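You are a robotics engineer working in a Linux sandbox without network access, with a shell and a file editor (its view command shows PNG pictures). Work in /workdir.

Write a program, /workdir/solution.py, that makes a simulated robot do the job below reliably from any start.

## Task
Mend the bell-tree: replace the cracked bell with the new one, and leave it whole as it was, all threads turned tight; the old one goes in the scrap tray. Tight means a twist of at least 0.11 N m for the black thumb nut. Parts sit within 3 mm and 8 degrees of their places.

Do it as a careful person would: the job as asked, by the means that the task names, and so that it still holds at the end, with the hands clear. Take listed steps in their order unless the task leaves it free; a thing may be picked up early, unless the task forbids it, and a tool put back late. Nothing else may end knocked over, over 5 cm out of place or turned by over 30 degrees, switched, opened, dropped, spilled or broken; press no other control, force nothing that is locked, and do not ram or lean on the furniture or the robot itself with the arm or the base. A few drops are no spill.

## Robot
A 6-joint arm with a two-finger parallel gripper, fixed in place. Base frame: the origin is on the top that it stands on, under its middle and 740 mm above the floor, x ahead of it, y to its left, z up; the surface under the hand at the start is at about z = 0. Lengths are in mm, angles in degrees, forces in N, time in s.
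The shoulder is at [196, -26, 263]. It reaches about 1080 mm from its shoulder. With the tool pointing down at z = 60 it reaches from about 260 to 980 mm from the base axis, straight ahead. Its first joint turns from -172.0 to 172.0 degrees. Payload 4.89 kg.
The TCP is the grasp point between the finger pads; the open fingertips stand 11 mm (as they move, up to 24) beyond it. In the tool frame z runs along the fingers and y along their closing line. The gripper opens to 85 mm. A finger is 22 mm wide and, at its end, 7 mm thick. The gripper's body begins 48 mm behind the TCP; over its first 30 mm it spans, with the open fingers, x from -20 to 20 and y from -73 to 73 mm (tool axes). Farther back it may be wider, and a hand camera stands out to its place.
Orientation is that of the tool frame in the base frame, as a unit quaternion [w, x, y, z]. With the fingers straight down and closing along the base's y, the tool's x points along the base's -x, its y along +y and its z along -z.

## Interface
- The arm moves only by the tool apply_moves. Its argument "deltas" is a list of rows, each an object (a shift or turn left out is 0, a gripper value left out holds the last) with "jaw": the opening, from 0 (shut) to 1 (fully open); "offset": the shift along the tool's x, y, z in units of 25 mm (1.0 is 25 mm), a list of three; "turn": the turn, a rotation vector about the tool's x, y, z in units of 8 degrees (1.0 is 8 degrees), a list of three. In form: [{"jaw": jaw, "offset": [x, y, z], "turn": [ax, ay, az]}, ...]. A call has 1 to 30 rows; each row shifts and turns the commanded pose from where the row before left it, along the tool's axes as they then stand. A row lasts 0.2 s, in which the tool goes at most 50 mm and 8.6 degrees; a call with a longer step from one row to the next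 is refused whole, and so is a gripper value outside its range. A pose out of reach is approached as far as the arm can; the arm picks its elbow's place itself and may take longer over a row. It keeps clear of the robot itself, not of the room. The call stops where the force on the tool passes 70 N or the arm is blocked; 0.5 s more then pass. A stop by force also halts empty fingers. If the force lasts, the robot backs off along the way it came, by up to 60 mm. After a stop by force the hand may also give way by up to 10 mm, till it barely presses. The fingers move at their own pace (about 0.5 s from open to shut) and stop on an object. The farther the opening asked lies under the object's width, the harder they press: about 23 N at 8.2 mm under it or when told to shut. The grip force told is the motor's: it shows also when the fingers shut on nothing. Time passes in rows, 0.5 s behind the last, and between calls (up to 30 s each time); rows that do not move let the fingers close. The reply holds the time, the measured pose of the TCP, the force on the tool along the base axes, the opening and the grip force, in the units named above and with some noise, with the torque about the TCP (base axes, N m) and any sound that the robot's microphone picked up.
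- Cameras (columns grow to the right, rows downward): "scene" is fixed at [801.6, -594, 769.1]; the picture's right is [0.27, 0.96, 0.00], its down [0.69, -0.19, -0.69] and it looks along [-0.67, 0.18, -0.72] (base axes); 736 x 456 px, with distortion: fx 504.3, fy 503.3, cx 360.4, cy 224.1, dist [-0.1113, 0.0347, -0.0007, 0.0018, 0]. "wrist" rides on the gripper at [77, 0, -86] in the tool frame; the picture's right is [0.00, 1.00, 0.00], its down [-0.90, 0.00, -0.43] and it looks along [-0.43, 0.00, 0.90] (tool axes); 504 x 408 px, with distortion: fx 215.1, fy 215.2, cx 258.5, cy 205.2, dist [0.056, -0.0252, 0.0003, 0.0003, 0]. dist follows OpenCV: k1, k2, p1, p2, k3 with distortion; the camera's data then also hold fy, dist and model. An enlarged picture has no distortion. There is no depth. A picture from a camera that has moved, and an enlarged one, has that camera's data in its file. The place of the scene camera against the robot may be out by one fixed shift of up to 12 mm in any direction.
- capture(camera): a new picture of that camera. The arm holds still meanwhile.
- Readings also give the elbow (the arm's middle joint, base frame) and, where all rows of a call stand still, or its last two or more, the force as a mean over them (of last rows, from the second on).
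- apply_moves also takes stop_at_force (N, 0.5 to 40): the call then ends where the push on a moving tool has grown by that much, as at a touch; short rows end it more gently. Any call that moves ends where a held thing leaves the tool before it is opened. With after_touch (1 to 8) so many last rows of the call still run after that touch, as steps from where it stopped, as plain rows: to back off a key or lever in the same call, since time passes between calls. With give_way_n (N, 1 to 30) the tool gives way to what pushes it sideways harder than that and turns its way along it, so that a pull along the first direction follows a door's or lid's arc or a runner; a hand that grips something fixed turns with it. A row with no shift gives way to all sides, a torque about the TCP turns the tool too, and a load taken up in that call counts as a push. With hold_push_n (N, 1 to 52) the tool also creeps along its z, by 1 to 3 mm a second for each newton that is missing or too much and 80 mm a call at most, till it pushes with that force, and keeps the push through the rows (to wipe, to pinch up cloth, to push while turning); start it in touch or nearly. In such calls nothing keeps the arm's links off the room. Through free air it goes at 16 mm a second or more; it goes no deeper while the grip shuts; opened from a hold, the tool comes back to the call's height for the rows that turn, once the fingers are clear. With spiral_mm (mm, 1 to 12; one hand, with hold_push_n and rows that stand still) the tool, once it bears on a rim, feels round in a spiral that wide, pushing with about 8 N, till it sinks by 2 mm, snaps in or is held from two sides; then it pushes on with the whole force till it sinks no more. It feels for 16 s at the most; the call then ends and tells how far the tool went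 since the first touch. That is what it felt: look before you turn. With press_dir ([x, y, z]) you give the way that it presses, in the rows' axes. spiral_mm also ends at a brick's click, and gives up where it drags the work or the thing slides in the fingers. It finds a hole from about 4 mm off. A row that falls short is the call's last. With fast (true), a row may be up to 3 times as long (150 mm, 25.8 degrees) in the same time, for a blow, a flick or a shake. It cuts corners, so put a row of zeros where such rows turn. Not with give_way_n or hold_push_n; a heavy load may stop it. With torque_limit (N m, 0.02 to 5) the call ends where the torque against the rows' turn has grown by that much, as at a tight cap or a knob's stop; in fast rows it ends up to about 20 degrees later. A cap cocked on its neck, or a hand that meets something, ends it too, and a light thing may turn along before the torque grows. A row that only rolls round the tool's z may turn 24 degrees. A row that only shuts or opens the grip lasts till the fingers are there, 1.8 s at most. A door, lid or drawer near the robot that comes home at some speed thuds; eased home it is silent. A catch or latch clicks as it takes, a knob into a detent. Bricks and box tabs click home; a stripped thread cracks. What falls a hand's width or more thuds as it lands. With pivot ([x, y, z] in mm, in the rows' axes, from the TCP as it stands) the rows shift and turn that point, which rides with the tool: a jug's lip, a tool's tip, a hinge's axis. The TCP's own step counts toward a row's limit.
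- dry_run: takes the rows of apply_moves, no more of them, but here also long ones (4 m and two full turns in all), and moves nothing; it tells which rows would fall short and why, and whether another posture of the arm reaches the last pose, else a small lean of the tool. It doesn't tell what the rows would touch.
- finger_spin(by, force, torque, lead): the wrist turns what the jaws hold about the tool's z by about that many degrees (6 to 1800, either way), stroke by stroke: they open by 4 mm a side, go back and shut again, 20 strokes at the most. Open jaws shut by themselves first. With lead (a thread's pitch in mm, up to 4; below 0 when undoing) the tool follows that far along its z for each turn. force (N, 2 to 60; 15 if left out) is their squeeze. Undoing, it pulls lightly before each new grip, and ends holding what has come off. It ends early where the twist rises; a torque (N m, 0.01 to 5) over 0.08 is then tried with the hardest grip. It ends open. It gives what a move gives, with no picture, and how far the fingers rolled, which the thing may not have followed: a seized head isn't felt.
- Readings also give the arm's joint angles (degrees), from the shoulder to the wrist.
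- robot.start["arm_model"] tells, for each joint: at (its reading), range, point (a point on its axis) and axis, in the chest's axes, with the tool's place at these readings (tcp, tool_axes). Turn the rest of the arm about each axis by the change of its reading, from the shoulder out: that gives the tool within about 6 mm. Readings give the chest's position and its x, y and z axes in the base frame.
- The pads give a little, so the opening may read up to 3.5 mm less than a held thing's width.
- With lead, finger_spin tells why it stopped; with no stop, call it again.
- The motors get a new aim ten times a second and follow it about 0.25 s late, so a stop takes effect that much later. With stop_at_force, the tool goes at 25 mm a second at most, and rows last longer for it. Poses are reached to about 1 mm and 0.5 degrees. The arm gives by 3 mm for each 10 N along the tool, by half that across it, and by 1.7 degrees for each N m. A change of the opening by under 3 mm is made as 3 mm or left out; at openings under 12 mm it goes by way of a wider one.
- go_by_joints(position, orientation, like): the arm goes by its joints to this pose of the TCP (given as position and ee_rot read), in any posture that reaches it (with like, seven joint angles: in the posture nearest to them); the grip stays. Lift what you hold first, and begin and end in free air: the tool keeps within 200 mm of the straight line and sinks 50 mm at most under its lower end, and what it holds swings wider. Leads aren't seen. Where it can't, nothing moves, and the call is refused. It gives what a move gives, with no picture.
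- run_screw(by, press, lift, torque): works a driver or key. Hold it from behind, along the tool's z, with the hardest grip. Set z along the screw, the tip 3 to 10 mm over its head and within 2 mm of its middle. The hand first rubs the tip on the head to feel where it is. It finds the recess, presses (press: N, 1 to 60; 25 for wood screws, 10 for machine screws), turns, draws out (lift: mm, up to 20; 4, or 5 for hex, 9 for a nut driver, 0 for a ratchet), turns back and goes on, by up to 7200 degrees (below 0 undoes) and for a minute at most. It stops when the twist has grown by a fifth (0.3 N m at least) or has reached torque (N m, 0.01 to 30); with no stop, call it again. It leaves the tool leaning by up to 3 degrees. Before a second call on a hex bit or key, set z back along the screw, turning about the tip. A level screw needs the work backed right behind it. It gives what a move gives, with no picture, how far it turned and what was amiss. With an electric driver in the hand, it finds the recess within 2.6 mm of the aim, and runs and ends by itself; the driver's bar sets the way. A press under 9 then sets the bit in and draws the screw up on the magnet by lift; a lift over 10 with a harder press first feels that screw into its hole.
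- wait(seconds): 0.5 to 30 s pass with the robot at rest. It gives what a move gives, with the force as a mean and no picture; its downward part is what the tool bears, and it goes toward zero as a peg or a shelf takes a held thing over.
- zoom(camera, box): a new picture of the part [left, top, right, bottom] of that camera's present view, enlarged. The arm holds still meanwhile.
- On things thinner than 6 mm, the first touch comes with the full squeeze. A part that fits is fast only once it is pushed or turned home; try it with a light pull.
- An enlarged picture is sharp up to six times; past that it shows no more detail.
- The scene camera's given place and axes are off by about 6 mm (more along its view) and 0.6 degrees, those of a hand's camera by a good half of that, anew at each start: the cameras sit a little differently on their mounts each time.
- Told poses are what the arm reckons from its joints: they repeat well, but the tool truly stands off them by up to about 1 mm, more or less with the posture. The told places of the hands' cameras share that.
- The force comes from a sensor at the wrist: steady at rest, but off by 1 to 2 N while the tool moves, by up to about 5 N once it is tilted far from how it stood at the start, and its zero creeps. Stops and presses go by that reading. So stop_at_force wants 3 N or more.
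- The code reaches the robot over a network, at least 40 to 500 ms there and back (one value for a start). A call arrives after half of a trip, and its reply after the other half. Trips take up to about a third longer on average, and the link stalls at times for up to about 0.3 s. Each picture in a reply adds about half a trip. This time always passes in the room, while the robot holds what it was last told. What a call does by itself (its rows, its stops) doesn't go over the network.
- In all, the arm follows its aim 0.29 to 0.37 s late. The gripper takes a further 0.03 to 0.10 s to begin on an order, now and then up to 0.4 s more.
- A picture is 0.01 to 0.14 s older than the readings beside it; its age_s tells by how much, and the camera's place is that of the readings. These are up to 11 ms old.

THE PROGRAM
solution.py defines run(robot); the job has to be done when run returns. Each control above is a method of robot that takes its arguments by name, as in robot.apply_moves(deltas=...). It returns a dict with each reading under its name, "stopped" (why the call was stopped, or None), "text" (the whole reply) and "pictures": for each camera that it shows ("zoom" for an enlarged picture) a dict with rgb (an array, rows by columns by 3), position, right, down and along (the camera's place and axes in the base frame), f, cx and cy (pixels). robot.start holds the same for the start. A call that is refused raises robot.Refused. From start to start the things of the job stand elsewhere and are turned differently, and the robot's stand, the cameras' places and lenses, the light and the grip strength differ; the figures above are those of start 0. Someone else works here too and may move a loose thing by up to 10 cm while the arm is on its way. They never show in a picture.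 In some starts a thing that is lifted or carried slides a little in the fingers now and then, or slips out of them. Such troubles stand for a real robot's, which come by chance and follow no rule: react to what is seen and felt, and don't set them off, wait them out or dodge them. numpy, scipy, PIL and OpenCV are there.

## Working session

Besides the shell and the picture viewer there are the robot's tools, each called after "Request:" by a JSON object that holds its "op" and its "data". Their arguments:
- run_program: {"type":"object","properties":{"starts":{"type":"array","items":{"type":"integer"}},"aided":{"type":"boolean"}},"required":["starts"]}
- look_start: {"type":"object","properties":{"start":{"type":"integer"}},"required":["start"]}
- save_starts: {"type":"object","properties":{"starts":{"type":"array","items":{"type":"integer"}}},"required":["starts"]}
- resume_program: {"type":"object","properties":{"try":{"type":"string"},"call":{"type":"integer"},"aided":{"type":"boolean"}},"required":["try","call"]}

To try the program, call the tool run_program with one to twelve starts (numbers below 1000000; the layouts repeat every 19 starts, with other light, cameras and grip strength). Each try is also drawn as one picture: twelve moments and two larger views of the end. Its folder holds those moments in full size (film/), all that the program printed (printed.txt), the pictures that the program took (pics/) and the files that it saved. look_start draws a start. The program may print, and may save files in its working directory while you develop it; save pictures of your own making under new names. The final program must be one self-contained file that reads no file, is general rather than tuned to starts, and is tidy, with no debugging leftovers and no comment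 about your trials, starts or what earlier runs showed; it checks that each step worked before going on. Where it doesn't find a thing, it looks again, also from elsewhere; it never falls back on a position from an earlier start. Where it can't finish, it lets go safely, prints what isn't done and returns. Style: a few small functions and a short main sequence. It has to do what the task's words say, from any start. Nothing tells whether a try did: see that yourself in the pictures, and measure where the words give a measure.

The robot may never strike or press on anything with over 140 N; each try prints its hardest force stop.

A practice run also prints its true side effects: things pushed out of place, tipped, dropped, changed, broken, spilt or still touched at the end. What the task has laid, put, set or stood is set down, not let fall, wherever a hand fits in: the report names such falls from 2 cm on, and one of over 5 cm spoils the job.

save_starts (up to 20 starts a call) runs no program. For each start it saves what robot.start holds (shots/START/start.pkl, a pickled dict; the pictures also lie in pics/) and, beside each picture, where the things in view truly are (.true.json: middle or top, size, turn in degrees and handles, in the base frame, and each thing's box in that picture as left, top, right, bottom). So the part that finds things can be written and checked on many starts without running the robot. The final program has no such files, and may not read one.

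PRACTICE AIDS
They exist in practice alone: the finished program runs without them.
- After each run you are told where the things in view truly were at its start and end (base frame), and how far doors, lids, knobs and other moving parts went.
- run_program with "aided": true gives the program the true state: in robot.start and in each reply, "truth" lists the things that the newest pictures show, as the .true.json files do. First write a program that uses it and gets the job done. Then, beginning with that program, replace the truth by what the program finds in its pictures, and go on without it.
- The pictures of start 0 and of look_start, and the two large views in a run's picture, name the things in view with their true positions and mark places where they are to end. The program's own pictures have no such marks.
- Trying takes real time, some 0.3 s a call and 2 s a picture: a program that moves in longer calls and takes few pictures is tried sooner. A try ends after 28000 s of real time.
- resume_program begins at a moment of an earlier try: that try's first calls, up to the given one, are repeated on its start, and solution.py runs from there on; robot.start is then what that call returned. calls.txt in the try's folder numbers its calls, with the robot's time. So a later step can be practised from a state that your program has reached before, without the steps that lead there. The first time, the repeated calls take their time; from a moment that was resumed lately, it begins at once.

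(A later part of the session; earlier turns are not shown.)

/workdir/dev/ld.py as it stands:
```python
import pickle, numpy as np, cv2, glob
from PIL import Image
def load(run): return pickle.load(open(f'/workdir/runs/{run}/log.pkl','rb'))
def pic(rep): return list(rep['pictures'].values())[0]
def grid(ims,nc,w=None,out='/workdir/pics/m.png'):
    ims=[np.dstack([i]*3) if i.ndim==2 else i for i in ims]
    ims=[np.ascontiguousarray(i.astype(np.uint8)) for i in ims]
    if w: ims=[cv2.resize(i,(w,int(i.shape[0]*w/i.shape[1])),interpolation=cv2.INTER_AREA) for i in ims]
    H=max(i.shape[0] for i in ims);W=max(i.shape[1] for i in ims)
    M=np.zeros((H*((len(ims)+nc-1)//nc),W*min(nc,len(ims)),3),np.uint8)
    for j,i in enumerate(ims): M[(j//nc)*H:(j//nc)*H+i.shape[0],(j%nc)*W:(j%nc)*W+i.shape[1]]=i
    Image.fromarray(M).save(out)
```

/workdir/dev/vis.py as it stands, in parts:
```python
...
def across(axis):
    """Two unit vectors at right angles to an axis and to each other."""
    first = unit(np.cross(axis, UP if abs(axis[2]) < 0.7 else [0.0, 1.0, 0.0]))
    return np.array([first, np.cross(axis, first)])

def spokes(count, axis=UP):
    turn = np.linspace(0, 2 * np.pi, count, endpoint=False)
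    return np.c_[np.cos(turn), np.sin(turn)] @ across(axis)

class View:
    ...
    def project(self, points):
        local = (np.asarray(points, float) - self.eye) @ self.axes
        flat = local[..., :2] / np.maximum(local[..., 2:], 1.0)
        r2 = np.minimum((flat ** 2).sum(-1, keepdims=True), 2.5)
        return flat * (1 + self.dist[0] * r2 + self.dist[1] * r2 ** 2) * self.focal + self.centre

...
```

View /workdir/pics/m.png

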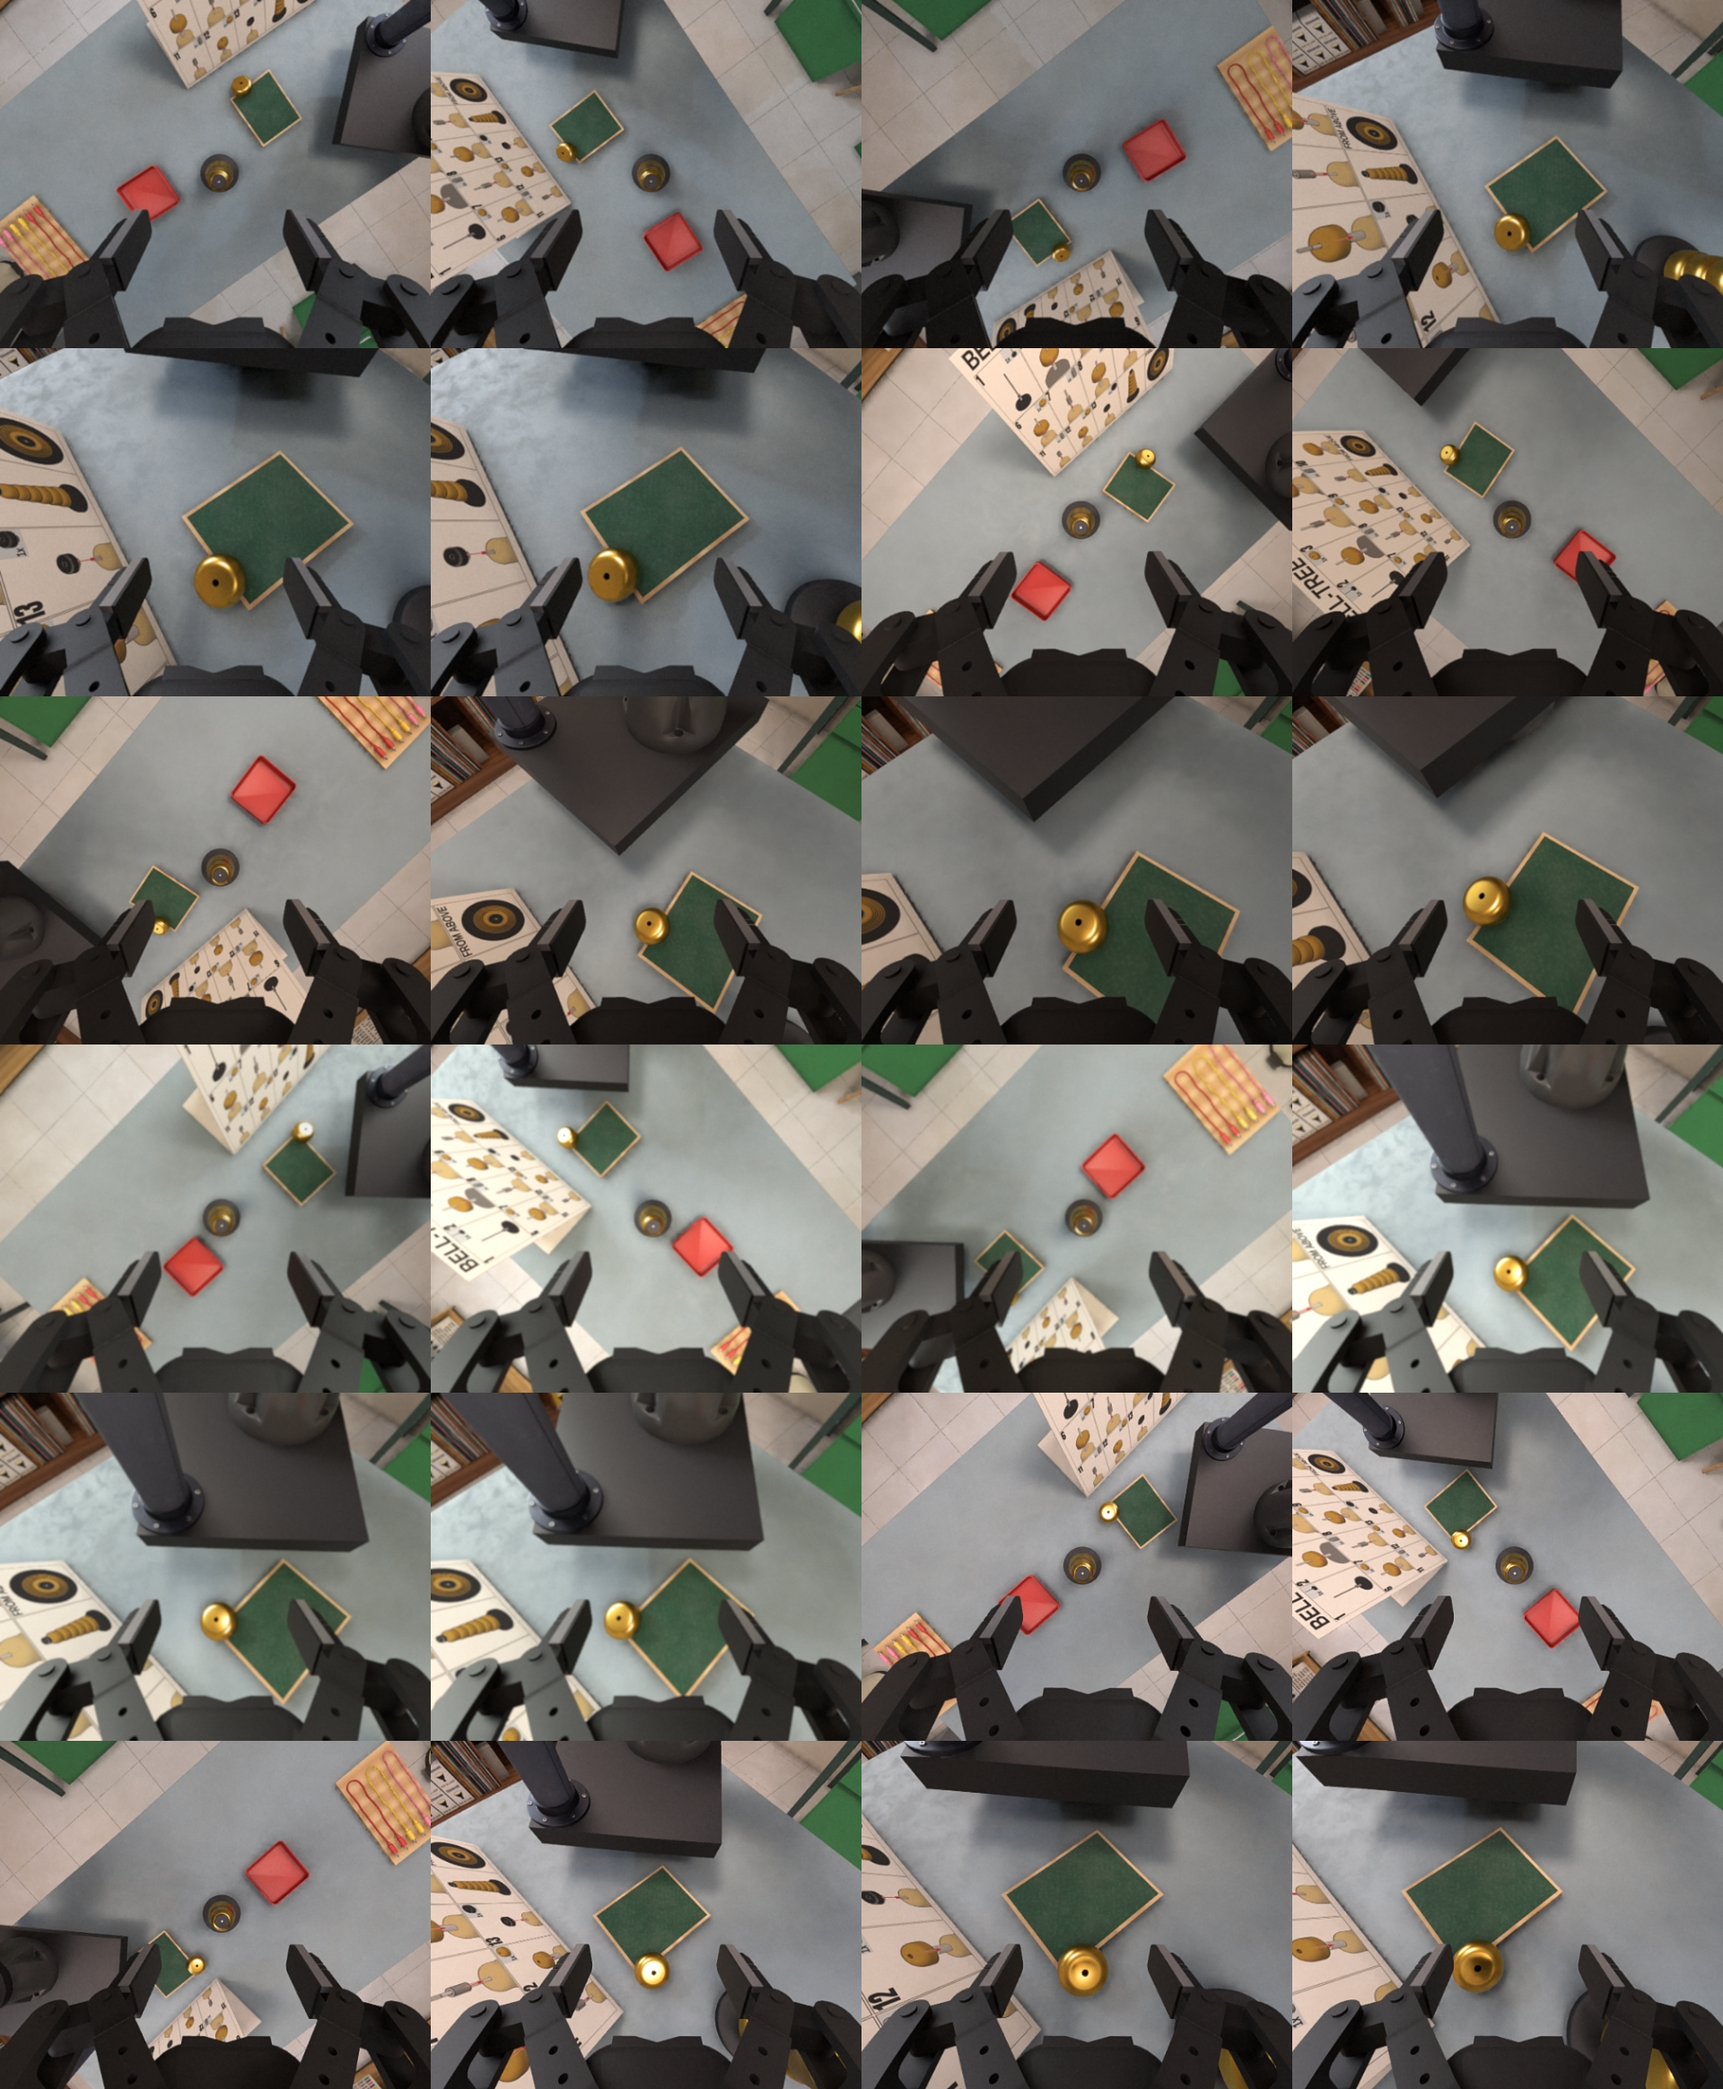

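```bash
cd /workdir; cat > dev/lay.py <<'E'
import json,numpy as np,pickle
def layout(s):
    s%=19
    d=sum([json.load(open(f'/workdir/shots/{k}/pics/000_{c}.true.json'))['things'] for k in (s,s+19) for c in ('scene','wrist')],[])
    return {n:([t for t in d if t['name']==n and 'centre' in t] or [None])[0] for n in ('bell tree stand','new bell','scrap tray','bell tree leaflet','cracked bell')}
if __name__=='__main__':
  for s in range(19):
    g=layout(s)
    print(s,*[ f"{n[-4:]}{[int(v) for v in t['centre'][:2]]},{int(t['yaw'])}" for n,t in list(g.items())[:4] if t], 'tilt',g['new bell'] and (g['new bell']['tilt'],g['new bell']['centre'][2]), g['cracked bell']['centre'][2])
  st=pickle.load(open('/workdir/shots/0/start.pkl','rb'))
  print({k:v for k,v in st.items() if k not in('pictures','text')})
  print({k:v for k,v in st['pictures']['wrist'].items() if k!='rgb'})
E
python dev/lay.py
```

```text
0 tand[229, -491],146 bell[-9, -339],-120 tray[329, -633],135 flet[-177, -459],129 tilt (0, 23.0) 123.0
1 tand[268, -478],-162 bell[28, -455],-170 flet[-159, -505],132 tilt (20, 20.0) 123.0
2 tand[492, -267],121 bell[248, -254],-89 tray[722, -209],-175 flet[237, -482],175 tilt (20, 20.0) 123.0
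3 tand[329, -450],130 bell[43, -346],-14 tilt (0, 23.0) 123.0
4 tand[312, -435],-166 bell[181, -284],171 tilt (19, 19.0) 123.0
5 tand[266, -456],132 bell[0, -435],24 tilt (17, 19.0) 123.0
6 tand[304, -493],134 bell[125, -329],122 flet[-134, -531],122 tilt (0, 23.0) 123.0
7 tand[582, -298],168 bell[261, -190],123 tilt (0, 23.0) 123.0
8 tand[219, -521],115 bell[-20, -309],-31 flet[-181, -429],140 tilt (16, 18.0) 123.0
9 tand[577, -248],-179 bell[373, -267],-169 flet[233, -444],-178 tilt (17, 19.0) 123.0
10 tand[542, -252],-167 bell[266, -250],143 flet[175, -422],-177 tilt (0, 23.0) 123.0
11 tand[551, -286],159 bell[381, -129],-165 flet[234, -474],-168 tilt (0, 23.0) 123.0
12 tand[268, -460],79 bell[16, -377],-47 tilt (0, 23.0) 123.0
13 tand[554, -292],-158 bell[391, -142],-127 flet[226, -462],180 tilt (19, 20.0) 123.0
14 tand[201, -412],164 bell[22, -313],116 flet[-130, -477],140 tilt (0, 23.0) 123.0
15 tand[204, -560],108 bell[-13, -363],108 tilt (3, 23.0) 123.0
16 tand[568, -239],-136 bell[299, -243],91 flet[251, -443],-170 tilt (0, 23.0) 123.0
17 tand[227, -450],160 bell[72, -392],-91 tilt (17, 19.0) 123.0
18 tand[199, -550],110 bell[145, -335],-177 tilt (0, 23.0) 123.0
{'stopped': None, 'time': 0.0, 'position': [84.4, -596.7, 371.4], 'ee_rot': [0.0, 0.0, 1.0, 0.0], 'force': [0.0, 0.0, 0.0], 'ft_torque': [0.0, 0.0, 0.0], 'gripper_width': 85.2, 'grasp_force': 0.1, 'joint angles': [-100.6, 12.9, 0.0, 86.4, 99.4, 90.0, -100.6], 'elbow': [49.1, -94.9, 677.1], 'chest position': [-0.0, -0.1, 263.2], 'chest axes': [[1.0, 0.0, 0.0], [0.0, 1.0, 0.0], [0.0, 0.0, 1.0]], 'arm_model': {'at': [-100.64, 12.93, 0.0, 86.43, 99.38, 89.99, -100.61], 'range': [[-170.0, 170.0], [-95.0, 112.0], [0.0, 0.0], [2.0, 164.0], [-66.0, 273.0], [-170.0, 170.0], [-175.0, 175.0]], 'point': [[60.0, 0.0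, 0.0], [195.6, -25.5, 0.0], [195.6, -25.5, 0.0], [49.3, -94.7, 414.3], [-22.1, -474.9, 350.6], [102.7, -498.3, 350.6], [84.3, -596.6, 250.6]], 'axis': [[0.0, 0.0, 1.0], [0.9828, -0.1846, 0.0], [0.0, 0.0, 0.0], [0.9828, -0.1846, 0.0], [-0.9828, 0.1846, 0.0], [0.1846, 0.9828, -0.0004], [0.0001, -0.0004, -1.0]], 'slides': [False, False, False, False, False, False, False], 'tcp': [84.3, -596.7, 108.6], 'tool_axes': [[-1.0, 0.0005, -0.0001], [0.0005, 1.0, -0.0004], [0.0001, -0.0004, -1.0]]}}
{'position': array([   7. , -596.4,  457.9]), 'right': array([-1.e-04,  1.e+00,  4.e-04]), 'down': array([ 9.023e-01, -1.000e-04,  4.310e-01]), 'along': array([ 4.310e-01,  4.000e-04, -9.023e-01]), 'f': 215.1, 'cx': 258.5, 'cy': 205.2, 'fy': 215.2, 'dist': array([ 0.056 , -0.0252,  0.0003,  0.0003,  0.    ]), 'model': 'radial', 'age_s': 0.093}
```

```bash
cd /workdir; cat > dev/t6.py <<'E'
from ld import *
from vis import *
from lay import layout
import time
from scipy import ndimage
def tints(rgb,blur=1.0):
    logs=np.log(cv2.GaussianBlur(rgb.astype(np.float32),(0,0),blur)+8)
    return logs[...,1],logs[...,0]-logs[...,1],logs[...,2]-logs[...,1]
def sample(view,im,pts):
    px=view.project(pts)
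    return ndimage.map_coordinates(im.astype(np.float32),[px[...,1],px[...,0]],order=0)
if __name__=='__main__':
  ims=[]
  for s in range(39):
    st=pickle.load(open(f'/workdir/shots/{s}/start.pkl','rb'))
    v=View(st['pictures']['wrist']); c=np.array(layout(s)['bell tree stand']['centre'])*[1,1,0]
    l,r,b=tints(v.rgb,1.5)
    ring=c+np.concatenate([k*spokes(40) for k in (80,110,140)])
    ok=sample(v,l,ring)>0
    t=[np.median(sample(v,x,ring)[ok]) for x in (l,r,b)]
    ring=c+47*spokes(40)+[0,0,11]; ok=sample(v,l,ring)>0
    d=[np.median(sample(v,x,ring)[ok]) for x in (l,r,b)]
    if s%3==0: print(s,st['chest position'][2],np.round(t,2),np.round(np.array(d)-t,2))
    ims.append(np.clip(np.dstack([128+500*(r-t[1]),128+100*(l-t[0]),128+500*(b-t[2])]),0,255))
  grid(ims[:20],5,380)
E
cd dev; python t6.py 2>&1 | grep -v -i warn
```

```text
0 263.2 [ 5.1   0.   -0.03] [-0.73  0.12 -0.05]
3 263.1 [ 4.99 -0.01 -0.06] [-0.76  0.1  -0.02]
6 262.9 [ 5.25 -0.01 -0.01] [-0.8   0.1  -0.03]
9 262.9 [ 5.04 -0.04 -0.01] [-0.79  0.08 -0.02]
12 262.9 [ 5.14  0.03 -0.03] [-0.82  0.14 -0.07]
15 263.0 [ 5.22  0.01 -0.02] [-0.75  0.1  -0.03]
18 263.0 [ 4.91 -0.02 -0.03] [-0.83  0.1  -0.04]
21 263.1 [ 5.17  0.01 -0.07] [-0.78  0.11 -0.05]
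24 263.0 [ 4.87 -0.02 -0.  ] [-0.77  0.11 -0.06]
27 263.0 [ 4.55  0.08 -0.08] [-0.42  0.01 -0.  ]
30 262.8 [ 5.   -0.02 -0.05] [-0.7   0.09 -0.02]
33 262.9 [ 4.91  0.02 -0.07] [-0.71  0.11 -0.04]
36 262.9 [ 4.96  0.04 -0.06] [-0.55  0.03 -0.03]
```

View /workdir/pics/m.png

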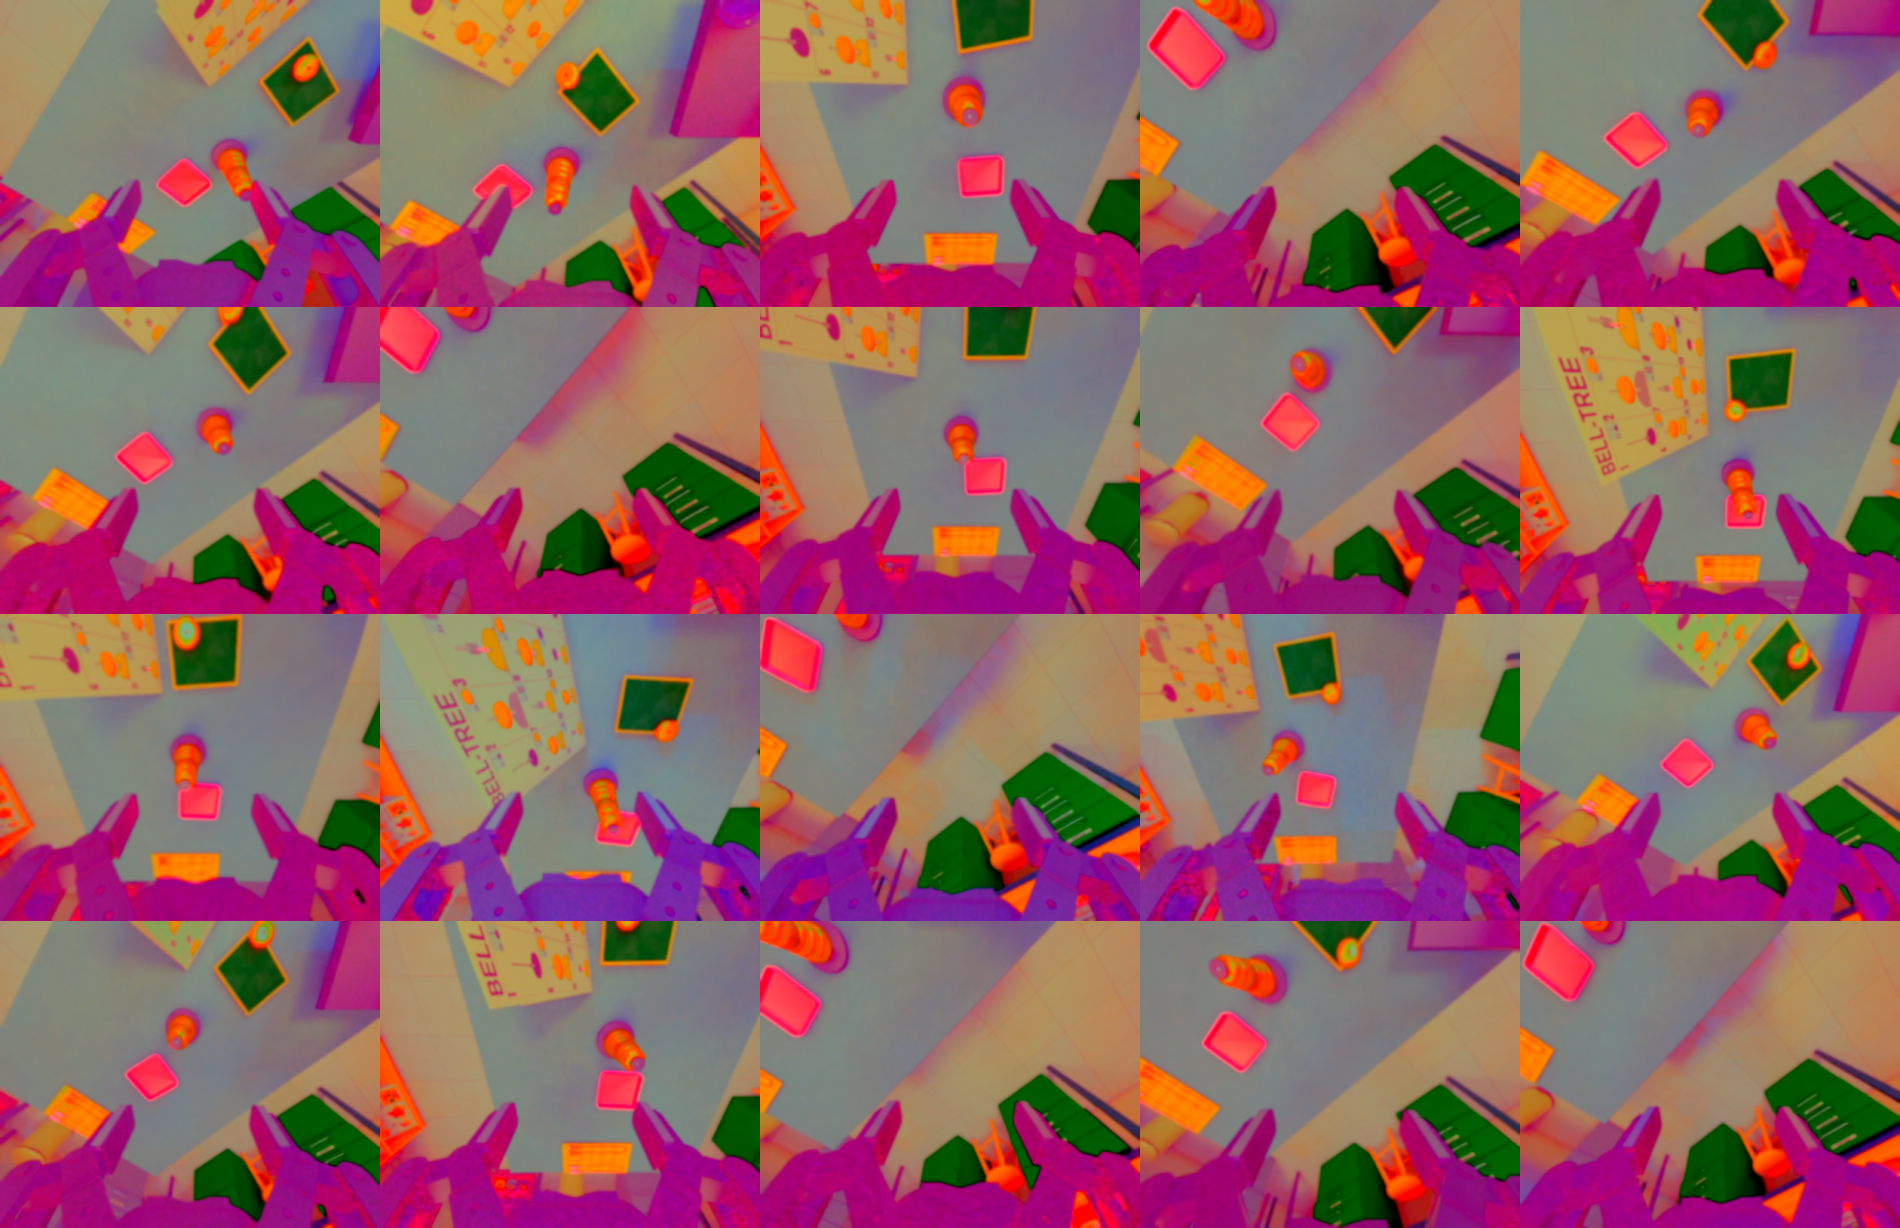

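```bash
cd /workdir; cat > dev/t7.py <<'E'
from t6 import *
def classes(v):
    l,r,b=tints(v.rgb)
    gold=(b<-0.4)&(r>0.05)&(r<0.55)
    red=(r>0.55)&(b>-0.35)
    green=r<-0.2
    dark=(l<np.median(l[:230])-0.35)&(abs(r)<0.3)&(b>-0.3)
    return gold,red,green,dark
def grid2(c,reach,step):
    t=np.arange(-reach,reach+1,step)
    return np.stack(np.meshgrid(t,t,[0],indexing='ij'),-1).reshape(-1,3)+[c[0],c[1],0]
def find_tree(v):
    gold,red,green,dark=classes(v)
    P=grid2(v.eye,600,6)
    def share(mask,offs): return sample(v,mask,P[:,None]+offs).mean(1)
    ring=spokes(12)
    cone=np.concatenate([r*ring+z*UP for r,z in ((32,52),(27,99),(21,165))])
    s=share(gold,cone)*share(dark,48*ring+11*UP)*share(dark,8*ring+197*UP)*(1-share(dark|gold,68*ring))
    return P[s.argmax()],s.max(),P,s
def bare(v,c):
    T=np.array(tints(v.rgb,1.5))
    slope=np.linalg.norm(np.gradient(T*np.array([1,3,3])[:,None,None],axis=(1,2)),axis=(0,1))
    ring=c+np.concatenate([k*spokes(40) for k in (90,130,170)])
    smooth=slope<0.012+2*np.median(slope[:230])
    ok=sample(v,smooth,ring)>0
    t=[np.median(sample(v,x,ring)[ok]) for x in T]
    m=smooth&(abs(T[1]-t[1]+0.03)<0.1)&(abs(T[2]-t[2]-0.04)<0.16)&(abs(T[0]-t[0]+0.2)<0.65)
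    m=ndimage.binary_opening(m,iterations=2)
    lab,n=ndimage.label(m)
    ids=sample(v,lab,ring).astype(int)
    return np.isin(lab,ids[ids>0]),m
if __name__=='__main__':
  ims=[];V=[]
  for s in range(39): V.append((s,View(pickle.load(open(f'/workdir/shots/{s}/start.pkl','rb'))['pictures']['wrist'])))
  for s in (1,2,4,7,8,10,13,17): V+=[(s,View(pic(r))) for t,r in load(f'006_start{s}') if t=='wide']
  out=[]
  for s,v in V:
    c=np.array(layout(s)['bell tree stand']['centre'])*[1,1,0]
    p,sc,P,S=find_tree(v); far=np.linalg.norm(P-c,axis=1)>60
    out.append(f'{s}:{np.linalg.norm(p-c):.0f},{sc:.2f},{S[far].max():.2f}')
    B,m=bare(v,c); im=v.rgb.copy(); im[m,2]=255; im[B,0]=0; ims.append(im)
  print(' '.join(out))
  grid(ims[:3]+ims[8:17]+ims[39::2],6,320)
E
cd dev; python t7.py 2>&1 | grep -v -i warn
```

```text
0:7,0.43,0.09 1:5,0.49,0.06 2:2,0.47,0.04 3:790,0.06,0.06 4:10,0.50,0.06 5:6,0.47,0.06 6:840,0.03,0.03 7:5,0.52,0.03 8:3,0.51,0.02 9:6,0.56,0.05 10:5,0.42,0.05 11:7,0.44,0.02 12:841,0.02,0.02 13:5,0.46,0.08 14:4,0.50,0.06 15:2,0.52,0.05 16:10,0.49,0.04 17:781,0.02,0.02 18:6,0.51,0.05 19:1020,0.04,0.04 20:2,0.59,0.02 21:3,0.51,0.09 22:3,0.42,0.03 23:9,0.43,0.07 24:6,0.50,0.08 25:3,0.48,0.05 26:1,0.42,0.05 27:19,0.17,0.12 28:5,0.49,0.03 29:362,0.03,0.03 30:3,0.22,0.12 31:5,0.21,0.06 32:9,0.37,0.08 33:5,0.44,0.08 34:7,0.45,0.12 35:4,0.39,0.09 36:841,0.03,0.03 37:5,0.18,0.07 38:7,0.49,0.06 1:8,0.51,0.06 1:6,0.64,0.02 1:1,0.46,0.02 2:5,0.65,0.05 2:5,0.69,0.02 2:2,0.71,0.09 4:6,0.71,0.09 4:5,0.86,0.10 4:5,0.66,0.06 7:0,0.69,0.08 7:1,0.75,0.07 7:1,0.78,0.10 8:5,0.54,0.05 8:2,0.58,0.02 8:1,0.56,0.03 10:2,0.75,0.04 10:2,0.74,0.04 10:2,0.72,0.05 13:1,0.59,0.05 13:1,0.61,0.06 13:1,0.59,0.06 17:6,0.60,0.04 17:5,0.64,0.04 17:2,0.64,0.05
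```

View /workdir/pics/m.png

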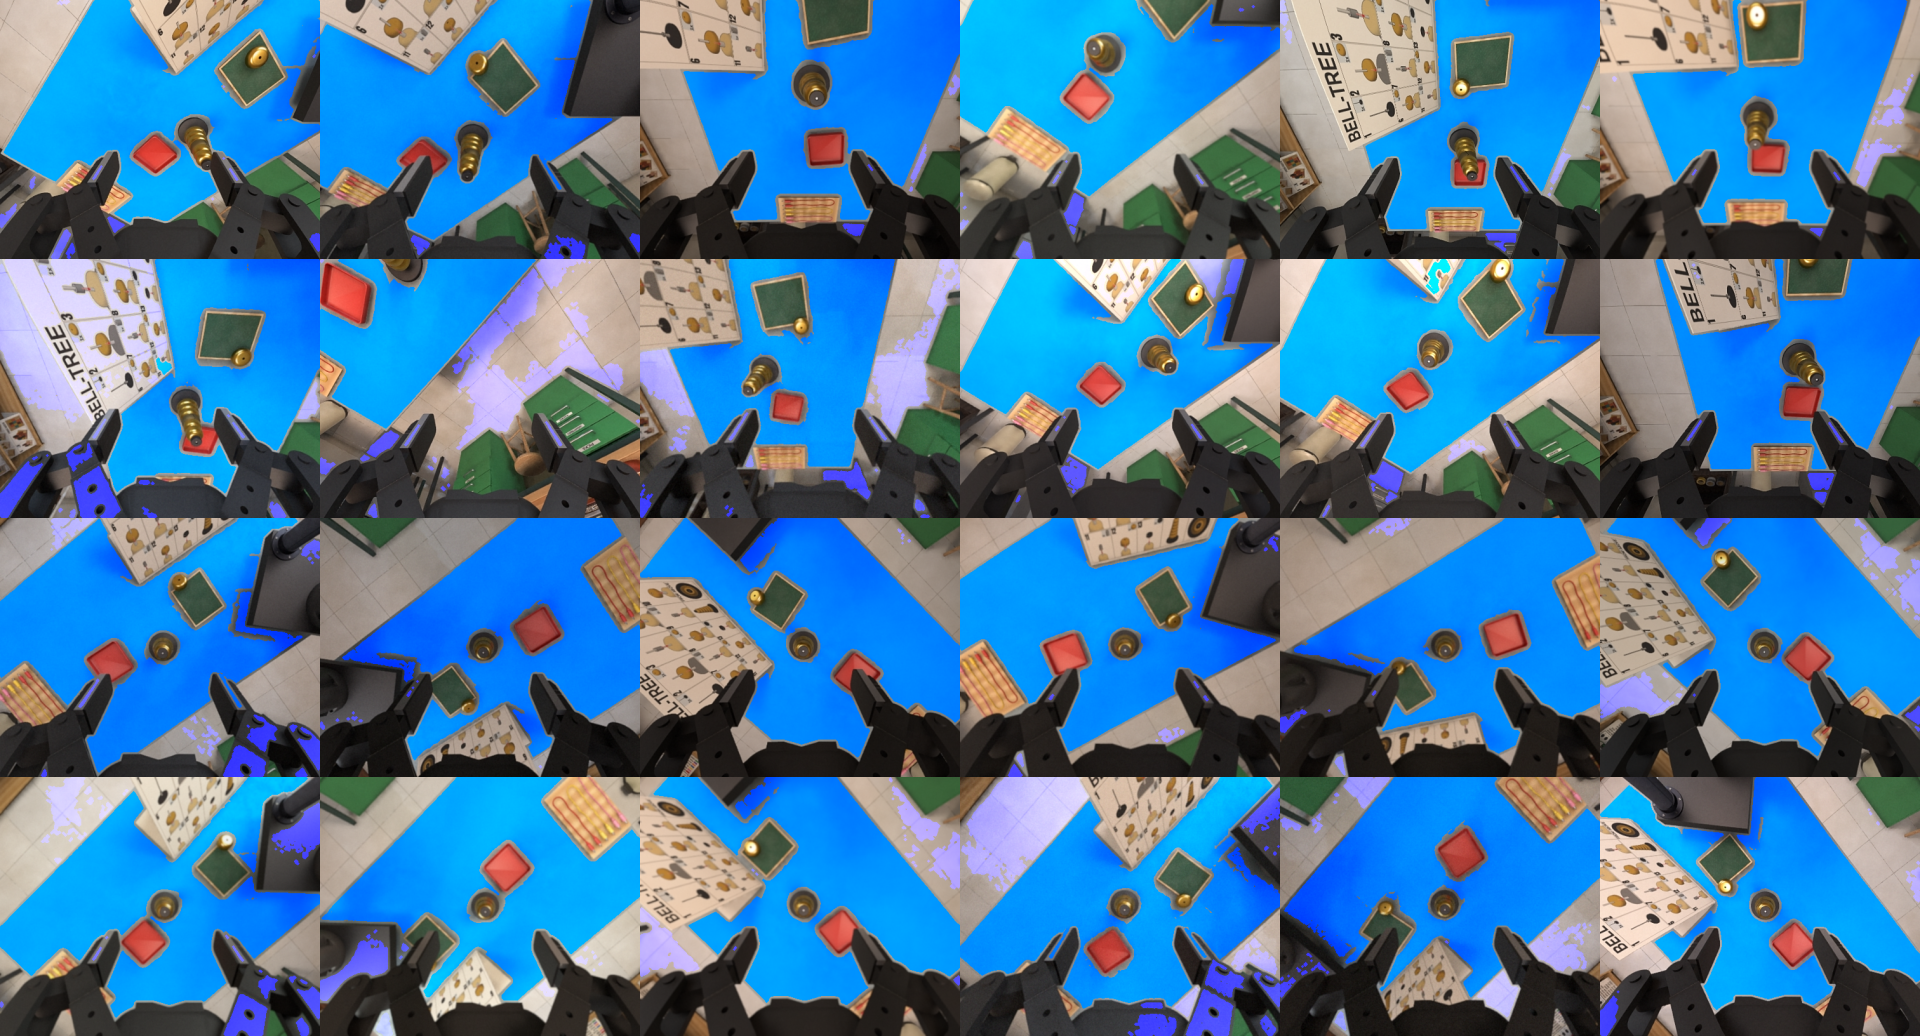

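```bash
cd /workdir; cat > dev/main.py <<'E'
"""Mends the bell-tree: strips it down to the cracked bell, scraps that, and builds it up with the new one.

Lengths are in mm and angles in degrees, in the base frame. A pose of the hand is [x, y, z, heading, lean, roll].
Parts are held with a leaning hand: the rod then passes the palm, and the wrist camera looks down their bore.
"""
from dataclasses import dataclass
from functools import cached_property

import cv2
import numpy as np
from scipy import ndimage
from scipy.optimize import least_squares
from scipy.spatial import cKDTree
from scipy.spatial.transform import Rotation

UP = np.array([0.0, 0.0, 1.0])
FINGERS_DOWN = Rotation.from_euler("x", 180, degrees=True)
CAMERA = np.array([77.0, 0.0, -86.0])
HAND_BALLS = np.array([[0, 40, -55, 30], [0, -40, -55, 30], [0, 0, -105, 42], [80, 0, -102, 26],
                       [-58, 0, -105, 30], [0, 0, -170, 44], [0, 0, -242, 62]])
FINGER_ROW = 225
LEAN, TRAVEL_Z, SURVEY_Z, HOVER = -39.0, 275.0, 430.0, 45.0
ROD_TOP, NUT_SEAT, TIER, PITCH, TIGHT = 195.0, 189.5, 23.9, 1.0, 0.17
TRAY_SIDE, TRAY_RIM, TRAY_FLOOR = 130.0, 25.0, 4.0
BELL_WIDTHS = (44.8, 49.9, 54.6, 60.4)


class Mishap(Exception):
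    """A step did not work out."""


# ---------------------------------------------------------------- geometry

def length(vectors):
    return np.linalg.norm(vectors, axis=-1)


def unit(vectors):
    return np.asarray(vectors, float) / length(vectors)[..., None]


def across(axis):
    """Two unit vectors at right angles to an axis and to each other."""
    first = unit(np.cross(axis, UP if abs(axis[2]) < 0.7 else [0.0, 1.0, 0.0]))
    return np.array([first, np.cross(axis, first)])


def spokes(count, axis=UP):
    turn = np.linspace(0, 2 * np.pi, count, endpoint=False)
    return np.c_[np.cos(turn), np.sin(turn)] @ across(axis)


def lattice(middle, reach, step):
    """A square of points on the table."""
    ticks = np.arange(-reach, reach + 1, step)
    return np.stack(np.meshgrid(middle[0] + ticks, middle[1] + ticks, [0.0]), -1).reshape(-1, 3)


def angle_between(first, second):
    return np.degrees(np.arccos(np.clip(first @ second, -1, 1)))


def attitude(pose):
    return Rotation.from_euler("ZYX", pose[3:], degrees=True) * FINGERS_DOWN


def to_base(pose, point):
    return pose[:3] + attitude(pose).apply(point)


def to_tool(pose, point):
    return attitude(pose).inv().apply(point - pose[:3])


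def shifted(pose, shift):
    return pose + np.r_[shift, 0, 0, 0]


def raised(pose, height=TRAVEL_Z):
    return shifted(pose, max(height - pose[2], 0) * UP)


def easy_heading(point):
    """The heading that leaves the last joint in the middle of its range."""
    x, y = point[0] - 60, point[1]
    return np.degrees(np.arctan2(y, x) - np.arcsin(min(134 / np.hypot(x, y), 1))) + 180


def make_pose(position, rotation):
    heading, lean, roll = (rotation * FINGERS_DOWN).as_euler("ZYX", degrees=True)
    easy = easy_heading(position)
    return np.r_[position, easy + (heading - easy + 180) % 360 - 180, lean, roll]


def poses_for(hold, middle, axis=UP, turns=range(-135, 151, 15)):
    """Poses, one for each heading, that bring a point and an axis of the tool frame to a middle and an axis."""
    point, (x, y, z) = hold
    tilt = Rotation.from_rotvec(np.cross(UP, axis) / np.sinc(angle_between(UP, axis) / 180))
    lean, roll = np.degrees([-np.arcsin(x), np.arctan2(-y, -z)])
    rotations = [tilt * attitude(np.r_[middle, easy_heading(middle) + turn, lean, roll]) for turn in turns]
    return [make_pose(middle - rotation.apply(point), rotation) for rotation in rotations]


def upward(lean):
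    """The way up in the frame of a hand that leans so."""
    return np.array([-np.sin(np.radians(lean)), 0.0, -np.cos(np.radians(lean))])


def arm_balls(pose):
    """Middles and radii of balls that cover the hand and the three wrist joints."""
    middles = to_base(pose, HAND_BALLS[:, :3])
    swing = np.radians(easy_heading(middles[-1]))
    hinge = np.array([np.sin(swing), -np.cos(swing), 0.0])
    joint = middles[-1] + 100 * unit(np.cross(hinge, attitude(pose).apply(UP)))
    return np.vstack([middles, joint, joint - 127 * hinge]), np.r_[HAND_BALLS[:, 3], 62, 62]


# ---------------------------------------------------------------- pictures

class View:
    """A picture of the wrist camera, with the camera's place corrected by the mount's shift and turn."""

    def __init__(self, picture, mount):
        self.picture, self.rgb = picture, picture["rgb"]
        self.focal = np.array([picture["f"], picture.get("fy", picture["f"])])
        self.centre = np.array([picture["cx"], picture["cy"]])
        self.dist = picture.get("dist", np.zeros(5))
        self.remount(mount)

    def remount(self, mount):
        told = np.array([self.picture[key] for key in ("right", "down", "along")]).T
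        self.eye = self.picture["position"] + told @ mount[:3]
        self.axes = told @ Rotation.from_rotvec(mount[3:], degrees=True).as_matrix()

    def bulge(self, flat):
        square = np.minimum((flat ** 2).sum(-1, keepdims=True), 2.5)
        return 1 + self.dist[0] * square + self.dist[1] * square ** 2

    def project(self, points):
        local = (points - self.eye) @ self.axes
        flat = local[..., :2] / np.maximum(local[..., 2:], 1.0)
        return flat * self.bulge(flat) * self.focal + self.centre

    def rays(self, pixels):
        flat = (pixels - self.centre) / self.focal
        return unit(np.c_[flat / self.bulge(flat / self.bulge(flat)), np.ones(len(flat))] @ self.axes.T)

    def scale(self, point):
        """Pixels per mm at a point."""
        return self.focal[0] / max((point - self.eye) @ self.axes[:, 2], 1.0)

    def sample(self, image, points):
        columns, rows = np.moveaxis(self.project(points), -1, 0)
        return ndimage.map_coordinates(image.astype(np.float32), [rows, columns], order=0)

    @cached_property
    def tints(self):
        """Brightness, redness and blueness, as logarithms."""
        red, green, blue = np.log(cv2.GaussianBlur(self.rgb.astype(np.float32), (0, 0), 1.2) + 8).transpose(2, 0, 1)
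        return np.array([green, red - green, blue - green])

    @cached_property
    def colours(self):
        light, red, blue = self.tints
        return {"gold": (blue < -0.4) & (red > 0.05) & (red < 0.55), "red": (red > 0.55) & (blue > -0.35),
                "dark": (light < np.median(light[:FINGER_ROW]) - 0.35) & (abs(red) < 0.3) & (blue > -0.3),
                "green": red < -0.2}

    def share(self, colour, places, pattern):
        """For each place, the share of a pattern of points around it that has a colour."""
        return self.sample(self.colours[colour], places[:, None] + pattern).mean(1)

    @cached_property
    def edges(self):
        """Pixels on sharp edges, the angles of their normals, and how faint they are beside their neighbours."""
        lab = cv2.cvtColor((self.rgb / 255).astype(np.float32) ** 0.8, cv2.COLOR_RGB2Lab)
        lab = cv2.GaussianBlur(lab * np.float32([1, 1.7, 1.7]), (0, 0), 1.2)
        gx, gy = cv2.Sobel(lab, -1, 1, 0), cv2.Sobel(lab, -1, 0, 1)
        cos2, sin2 = (gx * gx - gy * gy).sum(2), 2 * (gx * gy).sum(2)
        strength, angle = np.hypot(cos2, sin2) ** 0.5, np.arctan2(sin2, cos2) / 2
        gain = 20 * strength / max(np.percentile(strength, 35), 2.0)
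        ridge = cv2.Canny(np.int16(gain * np.cos(angle)), np.int16(gain * np.sin(angle)), 50, 80, L2gradient=True)
        sharp = strength > 1.6 * cv2.morphologyEx(strength, cv2.MORPH_OPEN, np.ones((9, 9)))
        rows, columns = np.nonzero((ridge > 0) & sharp)
        faint = 1 - strength / cv2.dilate(strength + 1e-3, np.ones((15, 15)))
        return np.c_[columns, rows], angle[rows, columns], faint[rows, columns]


class Shape:
    """A round part: its profile as (radius, height) pairs, and the radius and depth of the bore in its top."""

    def __init__(self, profile, bore=0.0, depth=0.0):
        self.profile, self.bore, self.depth = np.array(profile, float), bore, depth
        self.radius, self.height = self.profile.max(0)

    def outline(self, view, middle, axis):
        radii, levels = (self.profile - [0, self.height / 2]).T[..., None, None]
        skin = (radii * spokes(120, axis) + levels * axis).reshape(-1, 3)
        pixels = view.project(middle + skin)
        hull = cv2.convexHull(pixels.astype(np.float32), returnPoints=False)[:, 0]
        hull = np.r_[hull, hull[0]]
        arc = np.r_[0, length(np.diff(pixels[hull], axis=0)).cumsum()]
        even = np.linspace(0, arc[-1], 72, endpoint=False)
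        return np.array([np.interp(even, arc, column) for column in skin[hull].T]).T, np.ones(72, bool)

    def rims(self, view, middle, axis):
        side = (view.eye - middle) @ axis
        far, near = sorted([self.height / 2, self.height / 2 - self.depth], key=lambda level: level * side)
        for level, margin in ((near, 0.01), (far, -0.3)) if self.bore else ():
            rim = self.bore * spokes(36, axis) + level * axis
            sight = unit(view.eye - middle - rim)
            passing = rim + sight * ((near - level) / (sight @ axis + 1e-9))[:, None] - near * axis
            yield rim, (length(passing) < self.bore + margin) & (abs(sight @ axis) > 0.4)

    def contour(self, view, middle, axis):
        """The points of the outline and the bore that a view shows, from the middle, and their normals' angles."""
        points, angles = [], []
        for loop, shown in (self.outline(view, middle, axis), *self.rims(view, middle, axis)):
            pixels = view.project(middle + loop)
            along = np.roll(pixels, -1, 0) - np.roll(pixels, 1, 0)
            points.append(loop[shown])
            angles.append(np.arctan2(-along[:, 0], along[:, 1])[shown])
        return np.concatenate(points), np.concatenate(angles)


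def bell_shape(width):
    radius, arc = 0.511 * width, np.linspace(0, np.pi / 2, 9)
    shoulder = np.c_[radius * (0.61 + 0.39 * np.cos(arc)), 9.4 + 12.6 * np.sin(arc)]
    return Shape([(radius, 0), *shoulder], 3.5, 2)


NUT = Shape([(7.3, 0), (14.1, 6.5), (14.1, 14), (13.1, 15)], 3.3, 15)
SPACER = Shape([(8.3, 0), (8.3, 22)], 3.6, 22)
FOOT = Shape([(55, 0), (55, 11)])
ROD_END = Shape([(3, 0), (3, 7), (2.07, 8)], 2.07)


def vote(view, shape, middle, axis, reach):
    """The share of the contour that edges support, at the best place within reach on the same level, and that pose."""
    scale = view.scale(middle)
    cell = max(1.2 * scale, 2)
    offsets, angles = shape.contour(view, middle, axis)
    pixels, edge_angles, _ = view.edges
    point, edge = np.nonzero(np.cos(2 * (angles[:, None] - edge_angles)) > 0.9)
    shifts = (pixels[edge] - view.project(middle + offsets)[point]) / cell
    size = int(reach * scale / cell) + 2
    near = length(shifts) < size - 1
    bins = np.floor(shifts[near]).astype(int) + size
    votes = np.zeros((len(offsets), 2 * size + 1, 2 * size + 1), bool)
    for right, down in np.ndindex(2, 2):
        votes[point[near], bins[:, 0] + right, bins[:, 1] + down] = True
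    share = votes.mean(0)
    best = np.array(np.unravel_index(share.argmax(), share.shape)) - size
    sight = middle + view.axes[:, :2] @ best * cell / scale - view.eye
    return share.max(), view.eye + sight * (middle[2] - view.eye[2]) / sight[2], axis


def match(view, shape, middle, axis, reach):
    """Pairs contour points with edges: the points, their pixels and normals, and the share that found a partner."""
    def key(pixels, angles, faint):
        return np.c_[pixels / max(reach * view.scale(middle), 2), 1.5 * np.cos(2 * angles), 1.5 * np.sin(2 * angles), 0.7 * faint]

    offsets, angles = shape.contour(view, middle, axis)
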